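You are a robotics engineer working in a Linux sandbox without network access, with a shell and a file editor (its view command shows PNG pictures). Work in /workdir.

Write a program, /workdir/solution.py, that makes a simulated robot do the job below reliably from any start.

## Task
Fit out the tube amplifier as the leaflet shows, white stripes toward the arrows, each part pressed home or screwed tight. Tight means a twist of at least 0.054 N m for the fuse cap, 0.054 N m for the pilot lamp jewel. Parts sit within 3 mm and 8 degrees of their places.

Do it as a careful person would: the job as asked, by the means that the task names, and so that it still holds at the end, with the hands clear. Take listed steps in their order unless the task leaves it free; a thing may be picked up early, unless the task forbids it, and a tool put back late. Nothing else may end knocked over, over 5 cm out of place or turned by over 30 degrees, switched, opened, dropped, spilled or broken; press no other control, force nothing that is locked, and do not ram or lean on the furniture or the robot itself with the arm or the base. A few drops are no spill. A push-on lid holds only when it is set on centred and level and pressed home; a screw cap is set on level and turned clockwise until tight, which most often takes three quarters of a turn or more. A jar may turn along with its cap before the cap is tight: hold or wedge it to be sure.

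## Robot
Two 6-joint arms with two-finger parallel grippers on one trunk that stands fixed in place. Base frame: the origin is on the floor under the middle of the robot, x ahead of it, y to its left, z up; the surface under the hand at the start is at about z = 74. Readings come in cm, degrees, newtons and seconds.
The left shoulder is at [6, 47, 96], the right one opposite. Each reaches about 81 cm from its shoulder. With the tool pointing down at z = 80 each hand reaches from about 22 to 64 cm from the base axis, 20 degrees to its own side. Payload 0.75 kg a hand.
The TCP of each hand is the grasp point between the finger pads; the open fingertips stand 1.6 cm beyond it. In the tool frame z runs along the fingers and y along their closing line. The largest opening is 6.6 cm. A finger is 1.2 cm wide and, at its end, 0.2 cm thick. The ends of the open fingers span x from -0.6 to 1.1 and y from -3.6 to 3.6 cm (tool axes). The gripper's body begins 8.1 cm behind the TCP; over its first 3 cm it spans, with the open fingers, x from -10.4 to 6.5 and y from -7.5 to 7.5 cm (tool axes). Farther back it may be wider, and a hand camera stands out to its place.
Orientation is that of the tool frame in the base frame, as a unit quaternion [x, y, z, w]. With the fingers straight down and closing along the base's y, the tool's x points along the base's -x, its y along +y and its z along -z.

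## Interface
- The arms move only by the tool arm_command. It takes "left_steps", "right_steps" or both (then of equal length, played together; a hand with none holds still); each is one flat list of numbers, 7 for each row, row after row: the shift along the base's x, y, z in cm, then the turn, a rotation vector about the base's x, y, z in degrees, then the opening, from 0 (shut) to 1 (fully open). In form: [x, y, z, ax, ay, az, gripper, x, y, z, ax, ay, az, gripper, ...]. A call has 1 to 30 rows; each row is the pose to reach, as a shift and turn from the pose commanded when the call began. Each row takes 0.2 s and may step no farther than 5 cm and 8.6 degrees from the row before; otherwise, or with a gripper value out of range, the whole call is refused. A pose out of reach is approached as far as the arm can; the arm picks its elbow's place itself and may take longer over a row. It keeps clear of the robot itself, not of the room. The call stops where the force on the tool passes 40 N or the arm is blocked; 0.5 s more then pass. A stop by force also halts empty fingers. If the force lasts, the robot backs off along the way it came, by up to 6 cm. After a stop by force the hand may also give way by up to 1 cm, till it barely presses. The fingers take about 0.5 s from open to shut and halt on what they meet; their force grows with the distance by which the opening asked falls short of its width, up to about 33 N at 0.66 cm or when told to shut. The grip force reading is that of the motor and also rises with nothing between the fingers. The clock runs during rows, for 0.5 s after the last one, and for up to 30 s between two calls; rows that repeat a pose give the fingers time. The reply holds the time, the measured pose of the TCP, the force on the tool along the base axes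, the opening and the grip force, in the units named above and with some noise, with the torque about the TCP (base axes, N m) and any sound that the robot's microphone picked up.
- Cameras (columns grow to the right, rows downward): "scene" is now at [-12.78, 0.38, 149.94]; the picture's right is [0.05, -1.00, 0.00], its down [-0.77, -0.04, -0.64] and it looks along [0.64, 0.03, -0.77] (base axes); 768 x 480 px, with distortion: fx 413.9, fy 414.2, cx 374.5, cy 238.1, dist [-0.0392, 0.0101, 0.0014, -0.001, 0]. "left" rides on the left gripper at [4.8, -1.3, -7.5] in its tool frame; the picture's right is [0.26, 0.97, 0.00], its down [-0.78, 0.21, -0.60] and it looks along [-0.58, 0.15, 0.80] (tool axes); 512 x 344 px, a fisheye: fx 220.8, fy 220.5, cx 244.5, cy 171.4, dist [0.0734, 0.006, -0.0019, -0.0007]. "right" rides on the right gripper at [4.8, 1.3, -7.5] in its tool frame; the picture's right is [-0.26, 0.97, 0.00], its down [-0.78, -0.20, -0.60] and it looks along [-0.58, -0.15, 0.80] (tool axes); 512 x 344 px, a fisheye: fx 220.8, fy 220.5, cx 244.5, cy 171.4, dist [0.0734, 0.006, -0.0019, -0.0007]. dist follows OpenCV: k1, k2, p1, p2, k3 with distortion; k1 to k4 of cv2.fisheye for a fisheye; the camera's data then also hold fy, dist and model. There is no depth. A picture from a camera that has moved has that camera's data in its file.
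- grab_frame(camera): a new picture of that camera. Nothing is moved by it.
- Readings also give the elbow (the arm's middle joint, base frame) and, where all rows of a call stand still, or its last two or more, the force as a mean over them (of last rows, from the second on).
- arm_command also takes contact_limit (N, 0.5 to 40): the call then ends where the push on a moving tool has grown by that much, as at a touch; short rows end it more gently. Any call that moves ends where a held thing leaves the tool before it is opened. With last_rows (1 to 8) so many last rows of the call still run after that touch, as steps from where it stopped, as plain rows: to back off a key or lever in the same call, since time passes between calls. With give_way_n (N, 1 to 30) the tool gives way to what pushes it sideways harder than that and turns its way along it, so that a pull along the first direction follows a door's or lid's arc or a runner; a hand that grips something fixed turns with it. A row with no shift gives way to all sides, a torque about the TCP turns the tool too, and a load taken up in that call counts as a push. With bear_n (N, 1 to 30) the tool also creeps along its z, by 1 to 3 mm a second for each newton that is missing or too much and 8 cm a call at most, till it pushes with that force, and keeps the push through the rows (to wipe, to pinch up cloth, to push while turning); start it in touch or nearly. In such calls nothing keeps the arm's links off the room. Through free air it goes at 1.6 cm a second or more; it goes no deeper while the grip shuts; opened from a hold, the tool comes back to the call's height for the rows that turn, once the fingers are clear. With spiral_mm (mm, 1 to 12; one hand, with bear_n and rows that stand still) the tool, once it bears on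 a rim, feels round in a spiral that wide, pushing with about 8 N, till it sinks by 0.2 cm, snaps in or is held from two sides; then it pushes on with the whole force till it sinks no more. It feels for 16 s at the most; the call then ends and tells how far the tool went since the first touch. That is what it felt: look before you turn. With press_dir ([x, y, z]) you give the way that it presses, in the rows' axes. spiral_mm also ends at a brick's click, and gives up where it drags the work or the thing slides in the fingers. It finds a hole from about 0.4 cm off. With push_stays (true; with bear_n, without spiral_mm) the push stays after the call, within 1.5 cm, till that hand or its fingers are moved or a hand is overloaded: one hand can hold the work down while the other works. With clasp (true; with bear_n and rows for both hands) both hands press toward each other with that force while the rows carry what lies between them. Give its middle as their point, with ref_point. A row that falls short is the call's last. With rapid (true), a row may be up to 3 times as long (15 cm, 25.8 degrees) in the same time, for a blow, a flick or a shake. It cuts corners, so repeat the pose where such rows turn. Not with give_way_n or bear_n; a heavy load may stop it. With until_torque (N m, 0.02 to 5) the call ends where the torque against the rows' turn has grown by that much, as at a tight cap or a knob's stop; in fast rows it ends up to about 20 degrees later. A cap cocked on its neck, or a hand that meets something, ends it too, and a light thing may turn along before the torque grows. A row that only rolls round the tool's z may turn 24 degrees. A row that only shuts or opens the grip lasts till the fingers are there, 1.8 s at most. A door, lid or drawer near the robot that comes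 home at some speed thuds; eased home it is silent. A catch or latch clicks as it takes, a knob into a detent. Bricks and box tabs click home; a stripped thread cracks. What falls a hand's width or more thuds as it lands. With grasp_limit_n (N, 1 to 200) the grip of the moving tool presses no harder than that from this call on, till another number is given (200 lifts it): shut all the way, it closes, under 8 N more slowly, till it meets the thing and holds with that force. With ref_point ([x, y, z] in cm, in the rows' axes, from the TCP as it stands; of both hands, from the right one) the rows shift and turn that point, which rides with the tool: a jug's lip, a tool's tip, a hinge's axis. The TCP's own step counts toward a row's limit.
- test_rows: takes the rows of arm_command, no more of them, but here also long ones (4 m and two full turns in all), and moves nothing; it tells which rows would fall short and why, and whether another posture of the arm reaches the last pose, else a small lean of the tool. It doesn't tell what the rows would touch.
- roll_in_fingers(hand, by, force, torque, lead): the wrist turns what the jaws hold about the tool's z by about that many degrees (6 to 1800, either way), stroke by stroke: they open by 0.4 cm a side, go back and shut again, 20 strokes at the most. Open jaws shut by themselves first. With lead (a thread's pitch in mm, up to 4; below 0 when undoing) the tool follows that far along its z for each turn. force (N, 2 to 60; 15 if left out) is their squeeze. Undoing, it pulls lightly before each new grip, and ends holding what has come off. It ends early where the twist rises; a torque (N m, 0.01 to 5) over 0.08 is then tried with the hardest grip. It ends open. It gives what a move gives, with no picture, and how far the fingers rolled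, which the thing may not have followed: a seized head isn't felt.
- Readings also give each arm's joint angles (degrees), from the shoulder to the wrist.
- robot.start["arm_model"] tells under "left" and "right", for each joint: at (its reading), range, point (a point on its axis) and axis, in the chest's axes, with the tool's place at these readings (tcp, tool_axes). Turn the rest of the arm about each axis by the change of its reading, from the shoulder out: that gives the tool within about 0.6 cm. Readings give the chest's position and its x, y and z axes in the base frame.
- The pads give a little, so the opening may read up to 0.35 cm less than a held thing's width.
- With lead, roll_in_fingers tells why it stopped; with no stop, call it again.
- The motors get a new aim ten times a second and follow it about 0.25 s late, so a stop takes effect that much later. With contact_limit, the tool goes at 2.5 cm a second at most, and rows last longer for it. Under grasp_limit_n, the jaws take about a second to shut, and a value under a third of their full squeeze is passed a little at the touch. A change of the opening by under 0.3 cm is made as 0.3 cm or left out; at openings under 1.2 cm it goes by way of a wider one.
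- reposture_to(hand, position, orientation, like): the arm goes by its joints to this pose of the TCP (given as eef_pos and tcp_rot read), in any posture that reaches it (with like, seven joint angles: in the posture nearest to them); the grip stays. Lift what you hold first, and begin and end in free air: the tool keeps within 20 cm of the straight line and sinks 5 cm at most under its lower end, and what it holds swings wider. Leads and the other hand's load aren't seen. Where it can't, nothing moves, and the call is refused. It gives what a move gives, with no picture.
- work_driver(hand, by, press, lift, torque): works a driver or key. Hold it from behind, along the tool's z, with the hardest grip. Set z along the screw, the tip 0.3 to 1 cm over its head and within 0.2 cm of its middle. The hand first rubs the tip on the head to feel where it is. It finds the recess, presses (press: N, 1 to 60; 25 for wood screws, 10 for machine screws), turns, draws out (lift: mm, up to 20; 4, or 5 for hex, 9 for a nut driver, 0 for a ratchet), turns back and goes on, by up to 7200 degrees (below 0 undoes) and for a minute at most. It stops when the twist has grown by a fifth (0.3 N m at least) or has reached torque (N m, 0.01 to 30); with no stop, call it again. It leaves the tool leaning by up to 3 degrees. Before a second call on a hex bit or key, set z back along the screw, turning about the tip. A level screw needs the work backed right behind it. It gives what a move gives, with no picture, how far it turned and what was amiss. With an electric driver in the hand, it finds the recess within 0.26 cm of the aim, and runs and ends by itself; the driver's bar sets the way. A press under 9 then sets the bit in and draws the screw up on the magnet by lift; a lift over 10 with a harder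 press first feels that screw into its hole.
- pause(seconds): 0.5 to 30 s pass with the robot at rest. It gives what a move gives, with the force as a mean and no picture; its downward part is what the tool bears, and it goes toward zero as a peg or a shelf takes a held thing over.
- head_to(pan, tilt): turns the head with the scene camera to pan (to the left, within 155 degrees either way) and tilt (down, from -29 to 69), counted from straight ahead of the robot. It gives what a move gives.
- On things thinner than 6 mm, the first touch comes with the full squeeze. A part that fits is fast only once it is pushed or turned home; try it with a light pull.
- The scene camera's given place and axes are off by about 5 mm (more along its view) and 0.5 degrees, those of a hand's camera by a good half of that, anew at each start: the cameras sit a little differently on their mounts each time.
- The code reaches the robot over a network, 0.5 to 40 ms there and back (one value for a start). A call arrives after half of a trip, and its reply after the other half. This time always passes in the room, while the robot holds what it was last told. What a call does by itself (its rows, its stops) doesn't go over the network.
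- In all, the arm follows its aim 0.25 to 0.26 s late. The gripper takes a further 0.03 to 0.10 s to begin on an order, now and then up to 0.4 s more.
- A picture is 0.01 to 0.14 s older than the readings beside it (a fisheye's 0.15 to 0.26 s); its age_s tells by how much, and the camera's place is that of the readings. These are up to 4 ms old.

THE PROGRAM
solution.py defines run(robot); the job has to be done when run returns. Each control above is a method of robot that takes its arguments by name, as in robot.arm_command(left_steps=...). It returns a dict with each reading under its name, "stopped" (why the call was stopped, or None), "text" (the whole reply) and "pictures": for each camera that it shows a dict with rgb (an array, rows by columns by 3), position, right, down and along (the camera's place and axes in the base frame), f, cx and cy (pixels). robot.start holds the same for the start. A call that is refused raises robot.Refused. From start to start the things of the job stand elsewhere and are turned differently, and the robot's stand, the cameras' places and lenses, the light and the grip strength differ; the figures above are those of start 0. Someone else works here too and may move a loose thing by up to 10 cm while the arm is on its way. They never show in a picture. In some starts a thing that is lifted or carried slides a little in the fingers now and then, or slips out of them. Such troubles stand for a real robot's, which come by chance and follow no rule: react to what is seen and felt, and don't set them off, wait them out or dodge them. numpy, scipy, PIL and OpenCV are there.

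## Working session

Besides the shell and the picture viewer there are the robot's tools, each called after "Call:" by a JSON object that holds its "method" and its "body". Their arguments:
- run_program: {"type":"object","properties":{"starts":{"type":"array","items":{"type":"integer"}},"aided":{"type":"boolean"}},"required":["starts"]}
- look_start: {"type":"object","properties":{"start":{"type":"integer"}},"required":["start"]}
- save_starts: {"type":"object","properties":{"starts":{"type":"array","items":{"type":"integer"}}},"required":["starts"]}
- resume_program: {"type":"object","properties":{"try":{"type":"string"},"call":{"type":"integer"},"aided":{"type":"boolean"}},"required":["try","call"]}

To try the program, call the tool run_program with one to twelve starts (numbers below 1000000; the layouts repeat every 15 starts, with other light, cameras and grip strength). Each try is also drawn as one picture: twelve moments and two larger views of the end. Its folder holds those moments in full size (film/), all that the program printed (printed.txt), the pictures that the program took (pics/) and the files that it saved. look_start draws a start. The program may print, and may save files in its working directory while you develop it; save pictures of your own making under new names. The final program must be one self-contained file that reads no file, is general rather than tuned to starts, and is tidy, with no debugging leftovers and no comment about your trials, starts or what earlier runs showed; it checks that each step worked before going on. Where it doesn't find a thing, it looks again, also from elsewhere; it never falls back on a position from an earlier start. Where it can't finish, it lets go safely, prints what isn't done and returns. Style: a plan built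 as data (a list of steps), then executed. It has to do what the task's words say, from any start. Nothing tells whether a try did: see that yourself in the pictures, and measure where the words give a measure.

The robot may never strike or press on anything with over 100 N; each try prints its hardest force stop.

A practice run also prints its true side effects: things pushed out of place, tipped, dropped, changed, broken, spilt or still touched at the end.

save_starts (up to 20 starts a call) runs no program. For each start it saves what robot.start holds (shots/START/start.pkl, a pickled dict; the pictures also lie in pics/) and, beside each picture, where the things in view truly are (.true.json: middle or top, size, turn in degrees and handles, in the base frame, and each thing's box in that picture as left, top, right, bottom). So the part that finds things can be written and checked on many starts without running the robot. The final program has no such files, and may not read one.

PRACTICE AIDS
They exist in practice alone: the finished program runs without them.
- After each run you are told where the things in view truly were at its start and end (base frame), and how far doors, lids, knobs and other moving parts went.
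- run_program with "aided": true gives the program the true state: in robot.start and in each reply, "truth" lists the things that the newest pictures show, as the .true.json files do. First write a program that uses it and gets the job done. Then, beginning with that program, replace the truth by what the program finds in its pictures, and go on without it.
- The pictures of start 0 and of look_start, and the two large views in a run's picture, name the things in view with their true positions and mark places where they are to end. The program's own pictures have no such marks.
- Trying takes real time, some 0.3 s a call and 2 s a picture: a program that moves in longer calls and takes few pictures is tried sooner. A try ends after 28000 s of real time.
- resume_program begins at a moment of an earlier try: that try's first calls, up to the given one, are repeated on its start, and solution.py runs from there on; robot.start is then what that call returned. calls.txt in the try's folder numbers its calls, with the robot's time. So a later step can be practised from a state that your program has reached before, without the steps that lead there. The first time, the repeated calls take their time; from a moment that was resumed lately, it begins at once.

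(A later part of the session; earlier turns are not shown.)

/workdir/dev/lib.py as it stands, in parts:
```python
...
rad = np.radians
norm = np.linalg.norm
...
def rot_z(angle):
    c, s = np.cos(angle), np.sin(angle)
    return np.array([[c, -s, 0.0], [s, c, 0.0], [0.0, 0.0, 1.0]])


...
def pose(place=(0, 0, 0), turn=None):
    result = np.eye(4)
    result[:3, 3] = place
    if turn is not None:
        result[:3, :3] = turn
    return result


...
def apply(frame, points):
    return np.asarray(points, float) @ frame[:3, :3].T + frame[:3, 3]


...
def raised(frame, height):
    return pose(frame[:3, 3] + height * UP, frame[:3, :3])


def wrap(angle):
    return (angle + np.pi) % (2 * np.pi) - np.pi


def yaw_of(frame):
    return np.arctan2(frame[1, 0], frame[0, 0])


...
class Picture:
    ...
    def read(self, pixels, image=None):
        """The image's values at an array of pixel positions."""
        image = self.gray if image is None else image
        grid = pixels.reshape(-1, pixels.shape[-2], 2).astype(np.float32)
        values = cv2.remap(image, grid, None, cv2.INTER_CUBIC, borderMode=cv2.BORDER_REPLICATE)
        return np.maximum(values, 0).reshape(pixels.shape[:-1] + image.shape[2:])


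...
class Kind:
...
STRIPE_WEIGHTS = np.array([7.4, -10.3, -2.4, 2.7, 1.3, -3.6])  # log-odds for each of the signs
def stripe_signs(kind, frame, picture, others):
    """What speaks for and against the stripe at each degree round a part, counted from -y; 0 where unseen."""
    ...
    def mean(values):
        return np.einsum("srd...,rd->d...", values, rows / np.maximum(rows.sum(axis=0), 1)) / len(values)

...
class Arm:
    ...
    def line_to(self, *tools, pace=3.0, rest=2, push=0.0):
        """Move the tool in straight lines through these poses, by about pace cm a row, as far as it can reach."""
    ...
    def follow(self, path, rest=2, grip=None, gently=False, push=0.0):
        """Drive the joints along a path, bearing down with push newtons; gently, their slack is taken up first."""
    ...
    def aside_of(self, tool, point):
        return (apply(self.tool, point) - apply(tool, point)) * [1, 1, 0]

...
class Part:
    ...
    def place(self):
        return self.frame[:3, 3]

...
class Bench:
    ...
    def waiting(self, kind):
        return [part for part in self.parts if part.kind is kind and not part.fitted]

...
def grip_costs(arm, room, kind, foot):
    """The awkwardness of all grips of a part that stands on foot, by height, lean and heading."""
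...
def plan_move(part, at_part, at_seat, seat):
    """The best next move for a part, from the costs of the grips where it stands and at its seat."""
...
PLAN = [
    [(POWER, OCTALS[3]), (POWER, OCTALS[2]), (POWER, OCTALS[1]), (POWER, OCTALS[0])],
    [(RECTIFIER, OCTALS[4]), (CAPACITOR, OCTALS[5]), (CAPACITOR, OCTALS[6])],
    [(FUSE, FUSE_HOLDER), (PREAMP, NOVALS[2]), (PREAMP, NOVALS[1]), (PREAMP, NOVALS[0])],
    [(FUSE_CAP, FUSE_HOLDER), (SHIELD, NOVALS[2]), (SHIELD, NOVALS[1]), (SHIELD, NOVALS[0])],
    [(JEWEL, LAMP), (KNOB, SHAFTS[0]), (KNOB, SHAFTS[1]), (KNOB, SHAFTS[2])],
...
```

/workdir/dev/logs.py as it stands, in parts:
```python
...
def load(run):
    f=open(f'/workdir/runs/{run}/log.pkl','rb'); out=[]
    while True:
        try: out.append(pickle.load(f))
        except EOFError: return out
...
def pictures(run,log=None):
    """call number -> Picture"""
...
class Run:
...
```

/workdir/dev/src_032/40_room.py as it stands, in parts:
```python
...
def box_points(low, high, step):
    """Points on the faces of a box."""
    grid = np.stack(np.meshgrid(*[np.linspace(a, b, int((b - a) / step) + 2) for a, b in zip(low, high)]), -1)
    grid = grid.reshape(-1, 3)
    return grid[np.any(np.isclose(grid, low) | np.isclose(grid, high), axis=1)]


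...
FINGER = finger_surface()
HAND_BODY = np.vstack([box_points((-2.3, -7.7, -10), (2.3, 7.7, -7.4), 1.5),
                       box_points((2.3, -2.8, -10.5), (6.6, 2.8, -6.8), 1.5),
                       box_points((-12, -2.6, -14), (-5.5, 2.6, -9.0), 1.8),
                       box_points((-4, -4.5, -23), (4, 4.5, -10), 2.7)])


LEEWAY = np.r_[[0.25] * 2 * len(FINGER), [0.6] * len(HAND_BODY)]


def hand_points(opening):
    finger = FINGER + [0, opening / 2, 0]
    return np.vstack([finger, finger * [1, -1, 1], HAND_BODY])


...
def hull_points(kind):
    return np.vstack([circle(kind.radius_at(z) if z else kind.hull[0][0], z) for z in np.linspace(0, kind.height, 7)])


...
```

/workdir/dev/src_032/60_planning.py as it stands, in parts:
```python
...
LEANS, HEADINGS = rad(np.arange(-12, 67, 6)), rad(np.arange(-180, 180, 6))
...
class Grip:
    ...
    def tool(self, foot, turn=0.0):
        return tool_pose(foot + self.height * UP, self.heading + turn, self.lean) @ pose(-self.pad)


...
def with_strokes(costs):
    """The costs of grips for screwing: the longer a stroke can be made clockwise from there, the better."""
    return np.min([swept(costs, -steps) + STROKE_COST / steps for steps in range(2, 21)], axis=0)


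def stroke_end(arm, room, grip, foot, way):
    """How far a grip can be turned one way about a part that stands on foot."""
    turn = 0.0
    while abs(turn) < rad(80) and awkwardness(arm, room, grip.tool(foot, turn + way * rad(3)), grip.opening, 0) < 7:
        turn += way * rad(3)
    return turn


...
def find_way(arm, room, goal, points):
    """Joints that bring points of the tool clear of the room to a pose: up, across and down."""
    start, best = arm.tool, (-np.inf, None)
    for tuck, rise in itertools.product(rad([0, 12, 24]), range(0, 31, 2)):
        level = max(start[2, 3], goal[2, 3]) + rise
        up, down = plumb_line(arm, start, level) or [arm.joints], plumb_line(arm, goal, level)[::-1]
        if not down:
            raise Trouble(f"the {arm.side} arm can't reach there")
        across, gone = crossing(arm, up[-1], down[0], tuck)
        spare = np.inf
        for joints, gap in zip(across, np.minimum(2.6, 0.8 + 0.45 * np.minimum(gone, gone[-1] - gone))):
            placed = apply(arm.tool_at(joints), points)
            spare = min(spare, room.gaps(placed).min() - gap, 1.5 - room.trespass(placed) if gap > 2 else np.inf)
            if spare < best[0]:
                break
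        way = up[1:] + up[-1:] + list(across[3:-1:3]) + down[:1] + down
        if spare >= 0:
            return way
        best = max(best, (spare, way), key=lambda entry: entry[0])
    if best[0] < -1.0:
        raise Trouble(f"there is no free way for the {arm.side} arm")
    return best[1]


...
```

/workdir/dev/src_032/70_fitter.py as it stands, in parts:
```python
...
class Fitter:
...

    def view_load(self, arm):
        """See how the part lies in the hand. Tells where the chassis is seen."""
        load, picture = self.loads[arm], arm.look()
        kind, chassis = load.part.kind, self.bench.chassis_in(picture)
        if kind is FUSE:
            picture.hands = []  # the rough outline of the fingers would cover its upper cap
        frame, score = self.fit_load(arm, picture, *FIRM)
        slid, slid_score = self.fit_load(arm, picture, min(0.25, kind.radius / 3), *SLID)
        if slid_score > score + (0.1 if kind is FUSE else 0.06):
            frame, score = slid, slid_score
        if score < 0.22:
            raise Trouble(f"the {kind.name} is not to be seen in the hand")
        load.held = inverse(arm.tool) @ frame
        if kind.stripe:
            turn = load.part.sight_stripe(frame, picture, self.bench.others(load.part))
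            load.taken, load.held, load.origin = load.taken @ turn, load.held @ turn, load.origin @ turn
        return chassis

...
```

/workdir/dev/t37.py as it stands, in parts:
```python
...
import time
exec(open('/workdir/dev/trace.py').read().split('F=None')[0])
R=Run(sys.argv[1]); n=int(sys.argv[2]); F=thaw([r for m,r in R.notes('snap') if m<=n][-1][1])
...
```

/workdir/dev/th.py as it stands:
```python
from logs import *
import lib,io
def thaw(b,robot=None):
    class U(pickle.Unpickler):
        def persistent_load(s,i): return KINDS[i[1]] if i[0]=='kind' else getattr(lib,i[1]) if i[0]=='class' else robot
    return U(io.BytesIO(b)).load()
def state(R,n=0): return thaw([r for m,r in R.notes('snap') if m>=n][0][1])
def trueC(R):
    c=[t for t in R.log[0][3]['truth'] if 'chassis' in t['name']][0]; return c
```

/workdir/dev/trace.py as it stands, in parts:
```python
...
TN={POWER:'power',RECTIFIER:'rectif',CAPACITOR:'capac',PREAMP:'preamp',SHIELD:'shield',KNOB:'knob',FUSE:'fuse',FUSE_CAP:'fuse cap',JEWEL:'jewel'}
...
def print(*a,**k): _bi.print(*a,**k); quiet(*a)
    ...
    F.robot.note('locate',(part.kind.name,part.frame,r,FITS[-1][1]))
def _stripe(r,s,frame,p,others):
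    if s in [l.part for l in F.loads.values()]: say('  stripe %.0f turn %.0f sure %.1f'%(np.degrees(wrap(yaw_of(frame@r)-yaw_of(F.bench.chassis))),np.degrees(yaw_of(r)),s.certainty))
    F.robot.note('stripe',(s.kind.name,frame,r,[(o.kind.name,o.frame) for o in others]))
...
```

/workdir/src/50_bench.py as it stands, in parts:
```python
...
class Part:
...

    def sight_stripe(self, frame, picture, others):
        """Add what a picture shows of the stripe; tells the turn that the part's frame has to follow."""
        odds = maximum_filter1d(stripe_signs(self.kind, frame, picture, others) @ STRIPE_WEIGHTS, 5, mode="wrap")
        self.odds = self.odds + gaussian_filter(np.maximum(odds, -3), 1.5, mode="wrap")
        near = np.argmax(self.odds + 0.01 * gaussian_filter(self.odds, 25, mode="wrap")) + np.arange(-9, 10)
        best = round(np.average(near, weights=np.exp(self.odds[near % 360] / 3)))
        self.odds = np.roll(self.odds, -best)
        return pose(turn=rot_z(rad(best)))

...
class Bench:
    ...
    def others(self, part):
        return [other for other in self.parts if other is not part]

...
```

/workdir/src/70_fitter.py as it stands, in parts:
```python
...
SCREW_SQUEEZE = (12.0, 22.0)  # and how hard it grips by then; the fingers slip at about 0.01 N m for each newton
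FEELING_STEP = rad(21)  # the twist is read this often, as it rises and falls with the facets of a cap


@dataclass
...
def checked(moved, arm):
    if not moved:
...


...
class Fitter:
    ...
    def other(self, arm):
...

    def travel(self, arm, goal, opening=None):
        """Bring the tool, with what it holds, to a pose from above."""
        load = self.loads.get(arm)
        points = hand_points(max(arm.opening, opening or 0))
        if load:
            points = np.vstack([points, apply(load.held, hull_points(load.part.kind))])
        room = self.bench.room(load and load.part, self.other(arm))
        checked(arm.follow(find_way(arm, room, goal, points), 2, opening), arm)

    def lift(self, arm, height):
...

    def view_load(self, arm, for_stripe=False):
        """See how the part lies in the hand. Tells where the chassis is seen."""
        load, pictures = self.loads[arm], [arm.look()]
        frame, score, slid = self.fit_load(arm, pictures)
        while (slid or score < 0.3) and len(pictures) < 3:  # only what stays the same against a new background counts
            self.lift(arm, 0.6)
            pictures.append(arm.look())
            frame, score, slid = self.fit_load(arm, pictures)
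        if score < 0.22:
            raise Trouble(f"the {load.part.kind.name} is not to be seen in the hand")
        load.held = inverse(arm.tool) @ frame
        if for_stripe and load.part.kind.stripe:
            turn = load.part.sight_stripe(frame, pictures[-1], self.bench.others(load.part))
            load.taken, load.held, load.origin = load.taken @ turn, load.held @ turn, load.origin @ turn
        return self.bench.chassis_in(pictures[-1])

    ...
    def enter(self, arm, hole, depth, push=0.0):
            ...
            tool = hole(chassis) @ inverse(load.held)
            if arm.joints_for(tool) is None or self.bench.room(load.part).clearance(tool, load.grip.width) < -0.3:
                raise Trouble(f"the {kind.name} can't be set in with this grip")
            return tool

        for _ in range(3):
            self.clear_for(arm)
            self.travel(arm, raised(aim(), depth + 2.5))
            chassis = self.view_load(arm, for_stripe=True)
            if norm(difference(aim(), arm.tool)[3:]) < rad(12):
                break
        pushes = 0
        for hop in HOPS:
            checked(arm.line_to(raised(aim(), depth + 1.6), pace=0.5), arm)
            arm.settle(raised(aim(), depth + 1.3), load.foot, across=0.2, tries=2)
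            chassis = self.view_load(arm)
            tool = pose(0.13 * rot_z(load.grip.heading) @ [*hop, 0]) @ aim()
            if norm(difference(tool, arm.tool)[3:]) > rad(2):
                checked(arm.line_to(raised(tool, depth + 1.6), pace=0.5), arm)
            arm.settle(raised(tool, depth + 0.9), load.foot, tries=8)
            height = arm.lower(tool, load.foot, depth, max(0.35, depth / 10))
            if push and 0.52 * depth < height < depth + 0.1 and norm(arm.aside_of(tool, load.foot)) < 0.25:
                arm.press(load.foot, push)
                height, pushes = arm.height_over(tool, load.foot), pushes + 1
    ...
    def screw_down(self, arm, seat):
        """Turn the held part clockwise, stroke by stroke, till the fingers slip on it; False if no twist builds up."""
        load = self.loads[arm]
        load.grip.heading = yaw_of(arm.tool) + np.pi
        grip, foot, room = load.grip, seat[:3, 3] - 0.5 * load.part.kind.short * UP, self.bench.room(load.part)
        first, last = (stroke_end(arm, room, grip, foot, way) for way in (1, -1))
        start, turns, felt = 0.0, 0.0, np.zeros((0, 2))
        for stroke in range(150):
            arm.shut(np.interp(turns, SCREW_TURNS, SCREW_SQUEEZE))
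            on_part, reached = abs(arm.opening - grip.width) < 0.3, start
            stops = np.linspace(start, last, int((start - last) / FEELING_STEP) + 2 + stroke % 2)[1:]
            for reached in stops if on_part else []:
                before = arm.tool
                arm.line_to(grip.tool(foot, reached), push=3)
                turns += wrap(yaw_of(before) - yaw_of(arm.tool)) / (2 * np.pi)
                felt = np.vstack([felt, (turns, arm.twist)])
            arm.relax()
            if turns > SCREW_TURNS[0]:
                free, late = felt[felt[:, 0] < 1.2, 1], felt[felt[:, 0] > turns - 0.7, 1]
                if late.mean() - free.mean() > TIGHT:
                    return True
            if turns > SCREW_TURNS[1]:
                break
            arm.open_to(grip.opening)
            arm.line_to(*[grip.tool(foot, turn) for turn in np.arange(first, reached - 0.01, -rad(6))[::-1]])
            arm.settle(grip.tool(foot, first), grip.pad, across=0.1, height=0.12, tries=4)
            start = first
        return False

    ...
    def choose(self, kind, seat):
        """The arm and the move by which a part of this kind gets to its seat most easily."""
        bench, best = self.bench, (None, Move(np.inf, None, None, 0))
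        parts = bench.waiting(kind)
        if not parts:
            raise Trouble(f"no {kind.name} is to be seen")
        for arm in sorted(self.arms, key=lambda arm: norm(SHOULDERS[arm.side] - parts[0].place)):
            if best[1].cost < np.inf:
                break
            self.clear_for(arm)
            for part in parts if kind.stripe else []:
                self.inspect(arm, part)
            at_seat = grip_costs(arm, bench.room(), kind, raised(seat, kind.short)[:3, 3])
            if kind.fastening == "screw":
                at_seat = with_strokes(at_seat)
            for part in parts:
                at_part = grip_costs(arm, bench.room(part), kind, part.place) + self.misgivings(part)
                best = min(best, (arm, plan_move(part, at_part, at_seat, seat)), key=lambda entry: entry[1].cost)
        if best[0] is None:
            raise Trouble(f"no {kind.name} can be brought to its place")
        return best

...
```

```bash
cd /workdir/dev; cat > t54.py <<'E'
from logs import *
D=pickle.load(open('/tmp/S49.pkl','rb'))
def loosen(o,s): return np.max([np.roll(o,t)-0.5*(t/s)**2 for t in range(-40,41)],axis=0)
H=[d for d in D if d['inhand']]
for d in H: d['o']=np.roll(gaussian_filter(np.maximum(maximum_filter1d(d['s'],5,mode='wrap'),-3),1.5,mode='wrap'),-round(d['true']))
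print(len(H),'angles',np.histogram([abs(d['ang']) for d in H],[0,25,35,45,55,65,90,180])[0])
for d in H:
    o=d['o']; side=max(o[10:19].max(),o[-18:-9].max())
    if side>o[0]-1.0 and side>2.5: print(d['run'],d['n'],d['kind'][:4],'ang %.0f'%d['ang'],' '.join('%4.1f'%o[k] for k in range(-18,19,2)))
base=np.interp(abs(np.r_[0:180,-180:0]),[0,3,8,12],[20,18,3,0])
for s in (2.5,3,4,5):
  for tw in (0,3,6,10):
    E=[]
    for d in H:
        if abs(d['ang'])>47: continue
        for sg in (-1,1):
            o=loosen(np.roll(base,sg*tw),s)+d['o']; near=np.argmax(o)+np.arange(-9,10); E.append((np.average(near,weights=np.exp(o[near%360]/3))+180)%360-180)
    E=np.array(E); print('sigma',s,'twist',tw,'rms %.2f'%np.sqrt(np.mean(E**2)),'>4:',np.sum(abs(E)>4),'>7:',np.sum(abs(E)>7),len(E))
E
python3 t54.py
```

```text
394 angles [189 104  60  18  10  13   0]
027_start61 446 prea ang -15  3.8  1.9 -0.6 -2.3 -2.6 -1.7  0.3  1.9  2.2  2.1  1.8  0.6 -1.6 -2.8 -3.0 -3.0 -2.9 -2.4 -1.2
027_start63 109 powe ang 53  5.7  4.9  2.9  1.0  0.0 -0.2  0.6  1.2  1.2  0.8  0.3  0.0  0.0  0.0  0.0  0.0  0.0  0.0  0.0
027_start63 111 powe ang 53  3.1  2.9  2.1  1.1  0.3 -0.1  0.4  1.0  1.1  0.8  0.3  0.0  0.0  0.0  0.0  0.0  0.0  0.0  0.0
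032_start71 172 powe ang 39  6.4  9.4 10.1  9.3  6.3  1.5 -0.6  1.0  2.4  2.5  2.4  1.9  1.0  0.6  0.8  0.8  0.7  0.3  0.0
032_start72 229 capa ang -49  0.0  0.0  0.0  0.0  0.0  0.0  0.1  0.4  1.1  1.6  1.7  1.4  0.7  0.5  1.6  3.1  3.7  3.7  3.1
034_start82 68 powe ang 58  3.8  2.5  0.8 -0.1 -0.3  0.0  0.2  0.1  0.0  0.0  0.0  0.0  0.0  0.0  0.0  0.0  0.0  0.0  0.0
sigma 2.5 twist 0 rms 0.79 >4: 0 >7: 0 714
sigma 2.5 twist 3 rms 1.32 >4: 1 >7: 1 714
sigma 2.5 twist 6 rms 2.11 >4: 19 >7: 1 714
sigma 2.5 twist 10 rms 3.69 >4: 138 >7: 22 714
sigma 3 twist 0 rms 1.01 >4: 2 >7: 2 714
sigma 3 twist 3 rms 1.26 >4: 1 >7: 1 714
sigma 3 twist 6 rms 1.91 >4: 12 >7: 1 714
sigma 3 twist 10 rms 3.13 >4: 91 >7: 16 714
sigma 4 twist 0 rms 1.14 >4: 2 >7: 2 714
sigma 4 twist 3 rms 1.28 >4: 2 >7: 2 714
sigma 4 twist 6 rms 1.61 >4: 10 >7: 1 714
sigma 4 twist 10 rms 2.52 >4: 35 >7: 10 714
sigma 5 twist 0 rms 1.22 >4: 2 >7: 2 714
sigma 5 twist 3 rms 1.29 >4: 3 >7: 2 714
sigma 5 twist 6 rms 1.51 >4: 10 >7: 2 714
sigma 5 twist 10 rms 2.06 >4: 21 >7: 7 714
```

```bash
cd /workdir/dev; cat t7.py; grep -h "choose" ../runs/034*/trace.txt | grep -c TWIST; grep -h "choose" ../runs/034*/trace.txt | grep -c sure
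```

```text
from t5 import *
import pickle,sys
B=pickle.load(open('/workdir/dev/benches.pkl','rb'))
for r,(b,arms) in B.items():
    t0=time.time(); out=[]
    for kind,spot in [f for st in PLAN for f in st]:
        seat=b.chassis@pose([*spot[:2],kind.home]); ps=b.waiting(kind); a=arms['left' if ps[0].place[1]>5 else 'right']
        S=grip_costs(a,b.room(),kind,raised(seat,kind.short)[:3,3]); P={p:grip_costs(a,b.room(p),kind,p.place) for p in ps}; txt=''
        if kind.fastening=='screw': S=with_strokes(S)
        for k in range(4):
            m=min((plan_move(p,P[p],S,seat) for p in ps),key=lambda m:m.cost)
            if not m.in_place or m.cost==np.inf: break
            m.part.frame=m.part.frame@pose(turn=rot_z(m.turn)); txt+='T%d '%np.degrees(m.turn)
        if kind.fastening=='screw':
            g=Grip(kind,m.grip.height,m.grip.lean,m.grip.heading+m.turn); txt+='[%d..%d]'%tuple(np.degrees(wrap(g.heading+stroke_end(a,b.room(m.part),g,seat[:3,3]+.09*UP,w))) for w in(1,-1))
        if m.cost>2 or txt: out.append('%s:%s%.1f/l%d'%(kind.name[:2]+kind.name[-1],txt,m.cost,round(np.degrees(m.grip.lean))))
        m.part.frame=seat; m.part.fitted=True
    print(int(r[-2:])%15,'%.0fs'%(time.time()-t0),' '.join(out),flush=True)
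0
88
```

```bash
cd /workdir; cat src/10_base.py | sed -n 1,175p
```

```text
"""Fit out the tube amplifier as its leaflet shows.

Lengths are in cm, angles in radians unless a name says otherwise. Poses are 4 x 4 matrices.
"""
import itertools
import re
from copy import copy
from dataclasses import dataclass, field, replace

import cv2
import numpy as np
from scipy.ndimage import gaussian_filter, maximum_filter1d
from scipy.optimize import least_squares
from scipy.spatial import cKDTree
from scipy.spatial.transform import Rotation

rad = np.radians
norm = np.linalg.norm
UP = np.array([0.0, 0.0, 1.0])


class Trouble(Exception):
    """A step did not work out."""


# ---------------------------------------------------------------- geometry

def rot_z(angle):
    c, s = np.cos(angle), np.sin(angle)
    return np.array([[c, -s, 0.0], [s, c, 0.0], [0.0, 0.0, 1.0]])


def rot_y(angle):
    c, s = np.cos(angle), np.sin(angle)
    return np.array([[c, 0.0, s], [0.0, 1.0, 0.0], [-s, 0.0, c]])


def rot_vec(vector):
    return cv2.Rodrigues(np.array(vector, float))[0]


def vec_of(matrix):
    return Rotation.from_matrix(matrix).as_rotvec()


def pose(place=(0, 0, 0), turn=None):
    result = np.eye(4)
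    result[:3, 3] = place
    if turn is not None:
        result[:3, :3] = turn
    return result


def inverse(frame):
    return pose(-frame[:3, :3].T @ frame[:3, 3], frame[:3, :3].T)


def apply(frame, points):
    return np.asarray(points, float) @ frame[:3, :3].T + frame[:3, 3]


def nudged(frame, step):
    """The frame shifted by step[:3] and turned about its own origin by step[3:]."""
    return pose(frame[:3, 3] + step[:3], rot_vec(step[3:]) @ frame[:3, :3])


def difference(frame, origin):
    """The step that nudges origin into frame."""
    return np.r_[frame[:3, 3] - origin[:3, 3], vec_of(frame[:3, :3] @ origin[:3, :3].T)]


def raised(frame, height):
    return pose(frame[:3, 3] + height * UP, frame[:3, :3])


def wrap(angle):
    return (angle + np.pi) % (2 * np.pi) - np.pi


def yaw_of(frame):
    return np.arctan2(frame[1, 0], frame[0, 0])


def tool_pose(place, heading, lean=0.0):
    """Fingers down, their tips swung out by lean toward heading; they close across the heading."""
    return pose(place, rot_z(heading) @ rot_y(np.pi - lean))


# ---------------------------------------------------------------- pictures

class Picture:
    """A camera's picture, with the best known pose of that camera (x right, y down, z along)."""

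    def __init__(self, data):
        self.rgb = np.asarray(data["rgb"], np.float32)
        self.gray = self.rgb.mean(axis=2)
        self.focal = np.array([data["f"], data.get("fy", data["f"])])
        self.centre = np.array([data["cx"], data["cy"]])
        self.dist = np.array(data.get("dist", np.zeros(5)), float)
        self.fisheye = data.get("model") == "fisheye"
        axes = np.array([data["right"], data["down"], data["along"]], float).T
        self.pose = pose(data["position"], Rotation.from_matrix(axes).as_matrix())
        self.hands = []

    def carried_to(self, tool):
        """This picture of a hand's camera, posed as if the hand had taken it with the tool there."""
        picture = copy(self)
        picture.pose, picture.hands = tool @ inverse(self.tool) @ self.pose, [(tool, self.opening)]
        return picture

    def project(self, points, camera=None):
        camera = self.pose if camera is None else camera
        local = (np.asarray(points, float) - camera[:3, 3]) @ camera[:3, :3]
        k = self.dist
        if self.fisheye:
            radius = np.maximum(np.hypot(local[..., 0], local[..., 1]), 1e-9)
            angle = np.arctan2(radius, local[..., 2])
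            a2 = np.minimum(angle * angle, 2.5)
            bent = angle * (1 + a2 * (k[0] + a2 * (k[1] + a2 * (k[2] + a2 * k[3]))))
            return local[..., :2] * (bent / radius)[..., None] * self.focal + self.centre
        depth = np.maximum(local[..., 2], 1e-3)
        x, y = local[..., 0] / depth, local[..., 1] / depth
        r2 = np.minimum(x * x + y * y, 4.0)
        radial = 1 + r2 * (k[0] + r2 * (k[1] + r2 * k[4]))
        bent = np.stack([x * radial + 2 * k[2] * x * y + k[3] * (r2 + 2 * x * x),
                         y * radial + 2 * k[3] * x * y + k[2] * (r2 + 2 * y * y)], -1)
        return bent * self.focal + self.centre

    def inside(self, pixels, margin=2):
        height, width = self.gray.shape
        u, v = pixels[..., 0], pixels[..., 1]
        within = (u > margin) & (u < width - 1 - margin) & (v > margin) & (v < height - 1 - margin)
        if self.fisheye:
            within &= np.hypot(u - width / 2, v - height / 2) < 0.485 * width
        return within

    def ray(self, pixel):
        """The direction in which a pixel looks."""
        if self.fisheye:
            bent = (np.asarray(pixel) - self.centre) / self.focal
            angles = np.linspace(0, 1.5, 300)
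            angle = np.interp(norm(bent), angles * np.polyval([*self.dist[3::-1], 1], angles ** 2), angles)
            return self.pose[:3, :3] @ np.r_[np.sin(angle) * bent / norm(bent), np.cos(angle)]
        flat = cv2.undistortPoints((np.array([[pixel]], float) - self.centre) / self.focal, np.eye(3), self.dist)
        return self.pose[:3, :3] @ np.r_[flat.ravel(), 1] / norm(np.r_[flat.ravel(), 1])

    def point_at(self, pixel, height):
        """The point at this height that a pixel shows."""
        ray = self.ray(pixel)
        return self.pose[:3, 3] + ray * (height - self.pose[2, 3]) / ray[2]

    def read(self, pixels, image=None):
        """The image's values at an array of pixel positions."""
        image = self.gray if image is None else image
        grid = pixels.reshape(-1, pixels.shape[-2], 2).astype(np.float32)
        values = cv2.remap(image, grid, None, cv2.INTER_CUBIC, borderMode=cv2.BORDER_REPLICATE)
        return np.maximum(values, 0).reshape(pixels.shape[:-1] + image.shape[2:])


def summit(scores):
    """Where a score map peaks, as (column, row) from its middle, and how high; None at its border."""
    row, col = np.unravel_index(np.argmax(scores), scores.shape)
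    if not (0 < row < scores.shape[0] - 1 and 0 < col < scores.shape[1] - 1):
        return None, 0.0
    fine = [(a - c) / (2 * (a - 2 * b + c) - 1e-9)
            for a, b, c in (scores[row, col - 1:col + 2], scores[row - 1:row + 2, col])]
    return np.array([col, row]) + fine - (np.array(scores.shape[::-1]) - 1) / 2, scores[row, col]
```

```bash
cd /workdir; cp -r src dev/src_034; python3 - <<'E'
import re
def sub(f,a,b):
    s=open(f).read(); assert s.count(a)==1,(f,a,s.count(a)); open(f,'w').write(s.replace(a,b))
# A: the opening changes only after the rise
sub('src/40_room.py','''def hand_points(opening):
    finger = FINGER + [0, opening / 2, 0]
    return np.vstack([finger, finger * [1, -1, 1], HAND_BODY])
''','''def hand_points(*openings):
    finger = np.vstack([FINGER + [0, opening / 2, 0] for opening in openings])
    return np.vstack([finger, finger * [1, -1, 1], HAND_BODY])
''')
sub('src/40_room.py','''                       box_points((-4, -4.5, -23), (4, 4.5, -10), 2.7)])


LEEWAY''','''                       box_points((-4, -4.5, -23), (4, 4.5, -10), 2.7)])
LEEWAY''')
sub('src/60_planning.py','''    """Joints that bring points of the tool clear of the room to a pose: up, across and down."""''',
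'''    """Joints that bring points of the tool clear of the room to a pose: the way up, and that across and down."""''')
sub('src/60_planning.py','''        way = up[1:] + up[-1:] + list(across[3:-1:3]) + down[:1] + down
''','''        way = up[1:], up[-1:] + list(across[3:-1:3]) + down[:1] + down
''')
sub('src/70_fitter.py','''        """Bring the tool, with what it holds, to a pose from above."""
        load = self.loads.get(arm)
        points = hand_points(max(arm.opening, opening or 0))
        if load:
            points = np.vstack([points, apply(load.held, hull_points(load.part.kind))])
        room = self.bench.room(load and load.part, self.other(arm))
        checked(arm.follow(find_way(arm, room, goal, points), 2, opening), arm)
''','''        """Bring the tool, with what it holds, to a pose from above. The fingers move only once it has risen."""
        load, change = self.loads.get(arm), (opening or arm.opening) - arm.opening
        points = hand_points(*arm.opening + np.linspace(0, change, int(abs(change) + 1.7)))
        if load:
            points = np.vstack([points, apply(load.held, hull_points(load.part.kind))])
        up, onward = find_way(arm, self.bench.room(load and load.part, self.other(arm)), goal, points)
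        if up and abs(change) > 0.3:
            checked(arm.follow(up), arm)
            up = []
        checked(arm.follow(up + onward, 2, opening), arm)
''')
# B: strokes end when the hand is levered off
sub('src/70_fitter.py','''            on_part, reached = abs(arm.opening - grip.width) < 0.3, start
            stops = np.linspace(start, last, int((start - last) / FEELING_STEP) + 2 + stroke % 2)[1:]
            for reached in stops if on_part else []:
                before = arm.tool
                arm.line_to(grip.tool(foot, reached), push=3)
                turns += wrap(yaw_of(before) - yaw_of(arm.tool)) / (2 * np.pi)
                felt = np.vstack([felt, (turns, arm.twist)])
''','''            on_part, gripped, reached = abs(arm.opening - grip.width) < 0.3, arm.tool, start
            stops = np.linspace(start, last, int((start - last) / FEELING_STEP) + 2 + stroke % 2)[1:]
            for reached in stops if on_part else []:
                before = arm.tool
                moved = arm.line_to(grip.tool(foot, reached), push=3)
                turns += wrap(yaw_of(before) - yaw_of(arm.tool)) / (2 * np.pi)
                felt = np.vstack([felt, (turns, arm.twist)])
                if not moved or norm(arm.aside_of(gripped, grip.pad)) > ROLLED_OFF:
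                    break
''')
sub('src/70_fitter.py','''FEELING_STEP = rad(21)  # the twist is read this often, as it rises and falls with the facets of a cap
''','''FEELING_STEP = rad(21)  # the twist is read this often, as it rises and falls with the facets of a cap
ROLLED_OFF = 0.4  # how far the fingers may roll aside on a cap before they grip it afresh
''')
# E: the stripe in the hand
sub('src/50_bench.py','''    def sight_stripe(self, frame, picture, others):
        """Add what a picture shows of the stripe; tells the turn that the part's frame has to follow."""
        odds = maximum_filter1d(stripe_signs(self.kind, frame, picture, others) @ STRIPE_WEIGHTS, 5, mode="wrap")
        self.odds = self.odds + gaussian_filter(np.maximum(odds, -3), 1.5, mode="wrap")
        near = np.argmax(self.odds + 0.01 * gaussian_filter(self.odds, 25, mode="wrap")) + np.arange(-9, 10)
        best = round(np.average(near, weights=np.exp(self.odds[near % 360] / 3)))
''','''    def sight_stripe(self, frame, picture, others, held=False):
        """Weigh what a picture shows of the stripe; tells the turn that the part's frame has to follow.

        A held part may have turned a little in the fingers, and its pictures are too alike to be added up.
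        """
        odds = maximum_filter1d(stripe_signs(self.kind, frame, picture, others) @ STRIPE_WEIGHTS, 5, mode="wrap")
        odds = gaussian_filter(np.maximum(odds, -3), 1.5, mode="wrap")
        if held:
            odds += np.max([np.roll(self.odds, turn) - 0.5 * (turn / 4) ** 2 for turn in range(-40, 41)], axis=0)
        else:
            odds = self.odds = self.odds + odds
        near = np.argmax(odds + 0.01 * gaussian_filter(odds, 25, mode="wrap")) + np.arange(-9, 10)
        best = round(np.average(near, weights=np.exp(odds[near % 360] / 3)))
''')
sub('src/70_fitter.py','''    def view_load(self, arm, for_stripe=False):''','''    def view_load(self, arm):''')
sub('src/70_fitter.py','''        if for_stripe and load.part.kind.stripe:
            turn = load.part.sight_stripe(frame, pictures[-1], self.bench.others(load.part))
''','''        if load.part.kind.stripe:
            turn = load.part.sight_stripe(frame, pictures[-1], self.bench.others(load.part), held=True)
''')
sub('src/70_fitter.py','''self.view_load(arm, for_stripe=True)''','''self.view_load(arm)''')
sub('src/70_fitter.py','''                at_seat = with_strokes(at_seat)
''','''                at_seat = with_strokes(at_seat)
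            if kind.stripe:
                at_seat = at_seat + blindness(arm, seat)
''')
sub('src/60_planning.py','''def stroke_end(''','''def blindness(arm, seat):
    """The costs of the headings from which the hand's camera sees the stripe of a part in this seat badly."""
    aslant = abs(wrap(HEADINGS + arm.sign * rad(10) - yaw_of(seat) - np.pi / 2))
    return np.clip((aslant - rad(36)) / rad(11), 0, 2.5) ** 2


def stroke_end(''')
sub('dev/trace.py','def _stripe(r,s,frame,p,others):','def _stripe(r,s,frame,p,others,held=False):')
E
./build.sh dev/trace.py dev/go_on.py; cd dev; ls *.pkl; cat t5.py | head -30
```

```text
ba.pkl
ba2.pkl
benches.pkl
cal.pkl
lamp.pkl
shape.pkl
from sv import *
import time
N={POWER:'power',RECTIFIER:'rectif',CAPACITOR:'capac',PREAMP:'preamp',SHIELD:'shield',KNOB:'knob',FUSE:'fuse'}
def bench_of(r):
    sc,hand,C,truth,arms=survey(r); b=Bench(); b.chassis=C
    b.find_rack(sc,0); b.find_rack(sc,1)
    for k in LOOSE_PARTS: b.find_loose(sc,k)
    b.mark_bounds(); return b,truth,arms,sc
if __name__=='__main__':
  import pickle; Kind.__reduce__=lambda s:(eval,('[k for k in (POWER,RECTIFIER,CAPACITOR,PREAMP,FUSE,FUSE_CAP,SHIELD,JEWEL,KNOB) if k.name==%r][0]'%s.name,))
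  out={}
  for r in RUNS:
    t0=time.time(); b,truth,arms,sc=bench_of(r); c=[t for t in truth if 'chassis' in t['name']][0]; err={}
    for p in b.parts:
        ts=[t for t in truth if N.get(p.kind,'zzz') in t['name']]
        if ts:
            t=min(ts,key=lambda t:norm(p.place[:2]-t['centre'][:2])); d=norm(p.place[:2]-t['centre'][:2]-.7*(b.chassis[:2,3]-c['centre'][:2]))
            err.setdefault(N[p.kind],[]).append(round(float(d),1))
            if d<2 and p.kind.stripe: p.frame=pose(p.place,rot_z(rad(t['yaw'])))
            elif p.kind.stripe: p.frame=pose(p.place,rot_z(rad(-90)))
    print(r,len(b.parts),'%.1fs'%(time.time()-t0),err,[p.place[:2].round(0).tolist() for p in b.parts if p.kind in(FUSE_CAP,JEWEL)]); out[r]=(b,arms)
  pickle.dump(out,open('/workdir/dev/benches.pkl','wb'))
```

```bash
cd /workdir/dev; cat > t55.py <<'E'
from th import *
import time
for run in sys.argv[2:]:
  R=Run(run); res=[]
  for w in (0,1):
    F=state(R); b=F.bench; T=[t for n,r in R.replies.items() if n<60 for t in r.get('truth',[])]
    for p in b.parts:
        ts=[t for t in T if TN[p.kind] in t['name'] and norm(p.place[:2]-t['centre'][:2])<1.5]
        if p.kind.stripe and ts: p.frame=pose(p.place,rot_z(rad(ts[0]['yaw'])))
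    out=[]
    for kind,spot in [f for st in PLAN for f in st]:
        ps=b.waiting(kind); seat=b.chassis@pose([*spot[:2],kind.home])
        if not kind.stripe: continue
        a=F.arms[0 if ps[0].place[1]>5 else 1]
        S=grip_costs(a,b.room(),kind,raised(seat,kind.short)[:3,3])+w*blindness(a,seat); P={p:grip_costs(a,b.room(p),kind,p.place) for p in ps}; txt=''
        for k in range(4):
            m=min((plan_move(p,P[p],S,seat) for p in ps),key=lambda m:m.cost)
            if not m.in_place or m.cost==np.inf: break
            m.part.frame=m.part.frame@pose(turn=rot_z(m.turn)); txt+='T'
        ang=np.degrees(wrap(m.grip.heading+m.turn+a.sign*rad(10)-yaw_of(seat)-np.pi/2))
        out.append('%s%.1f/%d/%d'%(txt,m.cost,round(np.degrees(m.grip.lean)),ang)); m.part.frame=seat; m.part.fitted=True
    print(run[-2:],w,' '.join('%-12s'%o for o in out),flush=True)
E
(python3 t55.py x 034_start78 034_start79 034_start80 034_start81 > /tmp/a.txt &  python3 t55.py x 034_start82 034_start83 034_start84 034_start85 > /tmp/b.txt; wait); cat /tmp/a.txt /tmp/b.txt
```

```text
78 0 0.7/36/-54   0.1/24/-42   0.0/18/-17   0.1/18/-23   0.0/24/25    0.0/18/39    0.0/18/0     0.3/24/-26   0.1/18/-15   0.1/12/15   
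78 1 0.9/36/-41   0.1/24/-35   0.0/18/-18   0.1/18/-23   0.0/24/25    0.0/18/33    0.0/18/0     0.3/24/-26   0.1/18/-15   0.1/12/15   
79 0 1.5/36/-28   0.4/30/-45   0.0/18/-27   0.2/18/13    0.0/18/20    0.0/18/27    0.1/18/-23   0.3/24/-24   0.0/18/-13   0.1/12/0    
79 1 1.5/36/-28   0.5/24/-34   0.1/24/-3    0.2/18/13    0.0/18/20    0.0/18/27    0.1/18/-23   0.3/24/-24   0.0/18/-13   0.1/12/0    
80 0 1.0/36/-37   0.2/30/-24   0.0/18/-32   0.1/18/-68   0.0/18/27    0.0/18/34    0.1/18/-15   0.2/24/-29   0.1/18/0     0.1/18/-16  
80 1 1.0/36/-37   0.2/30/-24   0.0/18/-32   0.1/18/-38   0.0/18/27    0.0/18/34    0.1/18/-15   0.2/24/-29   0.1/18/0     0.1/18/-16  
81 0 0.8/36/-44   0.1/24/-36   0.0/18/-38   0.1/18/-55   0.0/18/22    0.0/18/29    0.1/24/-3    0.4/24/-17   0.1/12/-4    0.1/12/-4   
81 1 0.8/36/-38   0.1/24/-36   0.0/18/-38   0.1/18/-38   0.0/18/22    0.0/18/29    0.1/24/-3    0.4/24/-17   0.1/12/-4    0.1/12/-4   
82 0 0.7/36/-34   0.1/24/-34   0.0/18/-58   0.1/24/-27   0.0/18/27    0.0/18/35    0.1/18/27    0.1/18/-18   0.0/18/-18   0.2/18/-7   
82 1 0.7/36/-34   0.1/24/-28   0.1/18/-34   0.1/24/-27   0.0/18/27    0.0/18/35    0.1/18/27    0.1/18/-18   0.0/18/-18   0.2/18/-7   
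83 0 0.3/30/-33   0.0/18/-43   0.3/24/0     0.3/24/16    0.0/18/18    0.0/18/31    0.1/18/-43   0.1/18/-17   0.1/12/-5    0.2/12/-10  
83 1 0.3/30/-33   0.1/18/-31   0.3/24/0     0.3/24/16    0.0/18/18    0.0/18/31    0.1/18/17    0.1/18/-17   0.1/12/-5    0.2/12/-10  
84 0 3.3/48/-21   1.6/42/-38   0.8/30/-13   0.3/24/-9    0.1/24/22    0.0/18/30    0.1/18/-26   0.9/36/-18   0.5/24/-30   0.1/18/-5   
84 1 3.3/48/-21   1.7/42/-32   0.8/30/-13   0.3/24/-9    0.1/24/22    0.0/18/30    0.1/18/-26   0.9/36/-18   0.5/24/-30   0.1/18/-5   
85 0 4.6/54/-21   1.4/42/-33   0.2/30/-32   0.0/24/-22   0.4/30/39    0.1/24/27    0.0/18/2     1.0/36/-36   0.2/24/-31   0.0/18/-18  
85 1 4.6/54/-21   1.4/42/-33   0.2/30/-32   0.0/24/-22   0.4/30/33    0.1/24/27    0.0/18/2     1.0/36/-36   0.2/24/-31   0.0/18/-18  
```

```bash
cd /workdir; python3 dev/sum.py 034 | cut -c1-700; grep -B22 -A8 "does not snap" runs/034_start79/trace.txt | cut -c1-190
```

```text
034_start78 pow@42 yaw6; pow@144 end0.35; cap@206 p2 tilt4; cap@243 p2; fusC@405 s16; shi@657 !fit: the shield is not where it was; jew@704 s9; kno@830 h1; kno@905 !All parts are fitted. !real time 1653, cpu 59, calls 937;
034_start79 pow@80 yaw-5; cap@213 h2 p2w !fit: the capacitor does not snap inBww; pre@380 h1; fusC@500 s16; jew@786 s9ww <[898] the force on the tool passed> <[899] the force on the tool passed> <[911] the force on the tool passed> <[912] the force on the tool passed> <[923] the force on the tool passed> <[924] the force on the tool passed>; kno@928 !fit: the knob is not where it was; kno@1013 !All parts are fitted. !real time 1820, cpu 61, calls 1047;
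034_start80 pow@122w; cap@267 p2; fusC@428 s16; jew@728 h1 s9ww; kno@954 !All parts are fitted. !real time 1677, cpu 56, calls 984;
034_start81 pow@104w; pre@332 !fit: the preamp tube is not where it was; pre@493 !fit: the preamp tube is not where it was; pre@570 !fit: the preamp tube is not where it was; pre@581 !fit: the preamp tube is not where it was; pre@632 !fit: the preamp tube is not where it was; pre@687 !fit: the preamp tube is not where it was; pre@729 !fit: the preamp tube is not where it was; fusC@782 s16; shi@1029 !fit: no shield can be brought to its place; shi@1056 !fit: no shield is to be seen; shi@1082 !fit: no shield is to be seen; shi@1085 !fit: no shield can be brought to its place; shi@1110 !fit: no shield is to be seen; jew@1132 h1 s9w <[1265] the held thing left the tool>; kno@1348 !Not done: the 
034_start82 cap@218 <[233] the held thing left the tool> !fit: the right arm was stopped: stopped in row 4 (right hand): the held thing left the too; cap@273ww; fusC@438 s16; jew@722 s9ww <[842] the force on the tool passed> <[843] the force on the tool passed> <[858] the force on the tool passed> <[859] the force on the tool passed> <[871] the force on the tool passed>; kno@909 !fit: the knob is not where it was; kno@950 h3 !All parts are fitted. !real time 1758, cpu 62, calls 1019;
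034_start83 fusC@401 h1 s16; jew@708 s10ww; kno@916 !All parts are fitted. !real time 1645, cpu 52, calls 949;
034_start84 cap@258 p2; pre@372w; pre@402 h1; fusC@444 h1 s25; jew@830 s10 <[939] the force on the tool passed> <[950] the force on the tool passed> <[960] the force on the tool passed> <[961] the force on the tool passed> <[962] the force on the tool passed>; kno@1005 p3 <[1053] the force on the tool passed>; kno@1067 !All parts are fitted. !real time 1936, cpu 52, calls 1103;
034_start85 pow@42 h1; cap@213 p2; cap@249 p2 tilt4; pre@316ww; pre@371w; fusC@432 s21; shi@624 !fit: the shield is not where it was; jew@752 !fit: the jewel is not where it was; jew@759 s9 <[866] the force on the tool passed> <[867] the force on the tool passed> <[879] the force on the tool passed> <[880] the force on the tool passed>; kno@884 p2; kno@919 h1w; kno@964 p2 !All parts are fitted. !real time 1782, cpu 55, calls 1005;
[184]  lower h 0.04 off [0.06 0.1 ] rot [ 0.6  0.2 -0.2] F [-2.0, 0.1, 3.7]
[186]  took opening 2.96 of 2.90 pad off [-0.07 -0.09 -0.17]
[189]   stripe 0 turn 0 sure 22.7
[189]  view fits 0.54 0.54  moved [0.11 0.   0.06] marks 10 at [8.56 1.19 4.33] yaw 0.3 tilt [-0.2 -0.8] TRUE d [ 0.06 -0.24 -0.13] yaw 0 tilt 0
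[192]  view fits 0.53 0.53  moved [0.05 0.   0.01] marks 10 at [8.71 0.92 2.73] yaw -0.2 tilt [-0.1  0.8] TRUE d [ 0.   -0.08 -0.03] yaw 0 tilt 1
[207]  lower h 0.17 off [0.04 0.04] rot [ 1.  -0.8  0.1] F [15.8, 12.8, 2.2]
   [209] heard: snap
[210]  pressed [8.49 1.11 0.25] yaw 0.3 tilt [ 1.2 -1.1] ['snap']
[213]  END fit 0.54 [0.   0.01 0.21] tilt 0.6 marks 10 TRUE d [ 0.02 -0.15  0.  ] yaw 0 tilt 0
[213] ===== capacitor (14.5, 1.0)
[217] choose right [ 60.35 -42.17  74.8 ] cost 0.0 h 7.4 lean 18 head -6 turn 45 sure 16.5 views 0 
[219]  locate 1 True 0.79 [ 60.39 -42.16] TRUE d [ 0.03 -0.05  0.  ] yaw -44 tilt 0
[222]  locate 1 True 0.63 [ 60.38 -42.14] TRUE d [ 0.04 -0.05  0.  ] yaw -44 tilt 0
[222]  locate 2 True 0.70 [ 60.39 -42.15] TRUE d [ 0.04 -0.05  0.  ] yaw -44 tilt 0
[224]  lower h 0.00 off [-0.15 -0.02] rot [0.2 0.6 0.2] F [-1.3, 0.3, 5.1]
[226]  took opening 3.36 of 3.42 pad off [-0.07 -0.02 -0.11]
[231]   stripe 0 turn -0 sure 24.3
[231]  view fits 0.58 0.65 0.61 0.66 own moved [-0.02 -0.05  0.11] marks 18 at [14.78  0.9   4.85] yaw 0.3 tilt [-0.2 -0.1] TRUE d [ 0.03 -0.16 -0.15] yaw 0 tilt 0
[233]  view fits 0.63 0.69  moved [-0.06 -0.01  0.06] marks 19 at [14.48  0.77  3.03] yaw 0.0 tilt [-0.1  0.8] TRUE d [ 0.04 -0.02 -0.13] yaw 0 tilt 0
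[243]  lower h 1.11 off [0.08 0.11] rot [ 0.8 -1.3 -0.2] F [13.7, 7.9, 1.4]
[247]  pressed [14.45  0.9   0.72] yaw -0.2 tilt [ 0.8 -1.1] []
[255]  pressed [14.73  0.55  0.14] yaw -0.1 tilt [ 0.6 -0.7] []
fit: the capacitor does not snap in
[257] put back
[263]   stripe -46 turn -2 sure 8.2
[263]  view fits 0.16 0.83 0.21 0.41 0.23 0.84 own moved [ 2.02 -0.37 -1.18] marks None at [39.89 11.53 -1.42] yaw -46.4 tilt [-2.  -7.5] TRUE d [-0.1  -0.52 -0.38] yaw -46 tilt 8
[269]  view fits 0.17 0.40 0.16 0.53 0.21 0.53 own moved [ 1.92 -0.36 -1.55] marks None at [39.4   9.63 -1.26] yaw -46.8 tilt [-0.7 -1.1] TRUE d [-0.02 -0.02 -0.04] yaw -47 tilt 1
[278]  lower h 0.03 off [ 0.23 -0.01] rot [-0.5  0.2 -0.1] F [-4.8, 0.1, 3.3]
[284] survey 19 [49.97 -3.05] [('shield', [34.9, 15.1]), ('shield', [32.6, 26.7]), ('shield', [40.1, 23.7]), ('knob', [41.1, -33.6]), ('knob', [38.9, -25.8]), ('knob', [29.4, -13.7]), ('fuse
[284] ===== capacitor (14.5, 1.0)
[286] choose right [ 58.96 -29.2   74.8 ] cost 0.1 h 7.4 lean 18 head 72 turn -36 sure 12.0 views 2 
```

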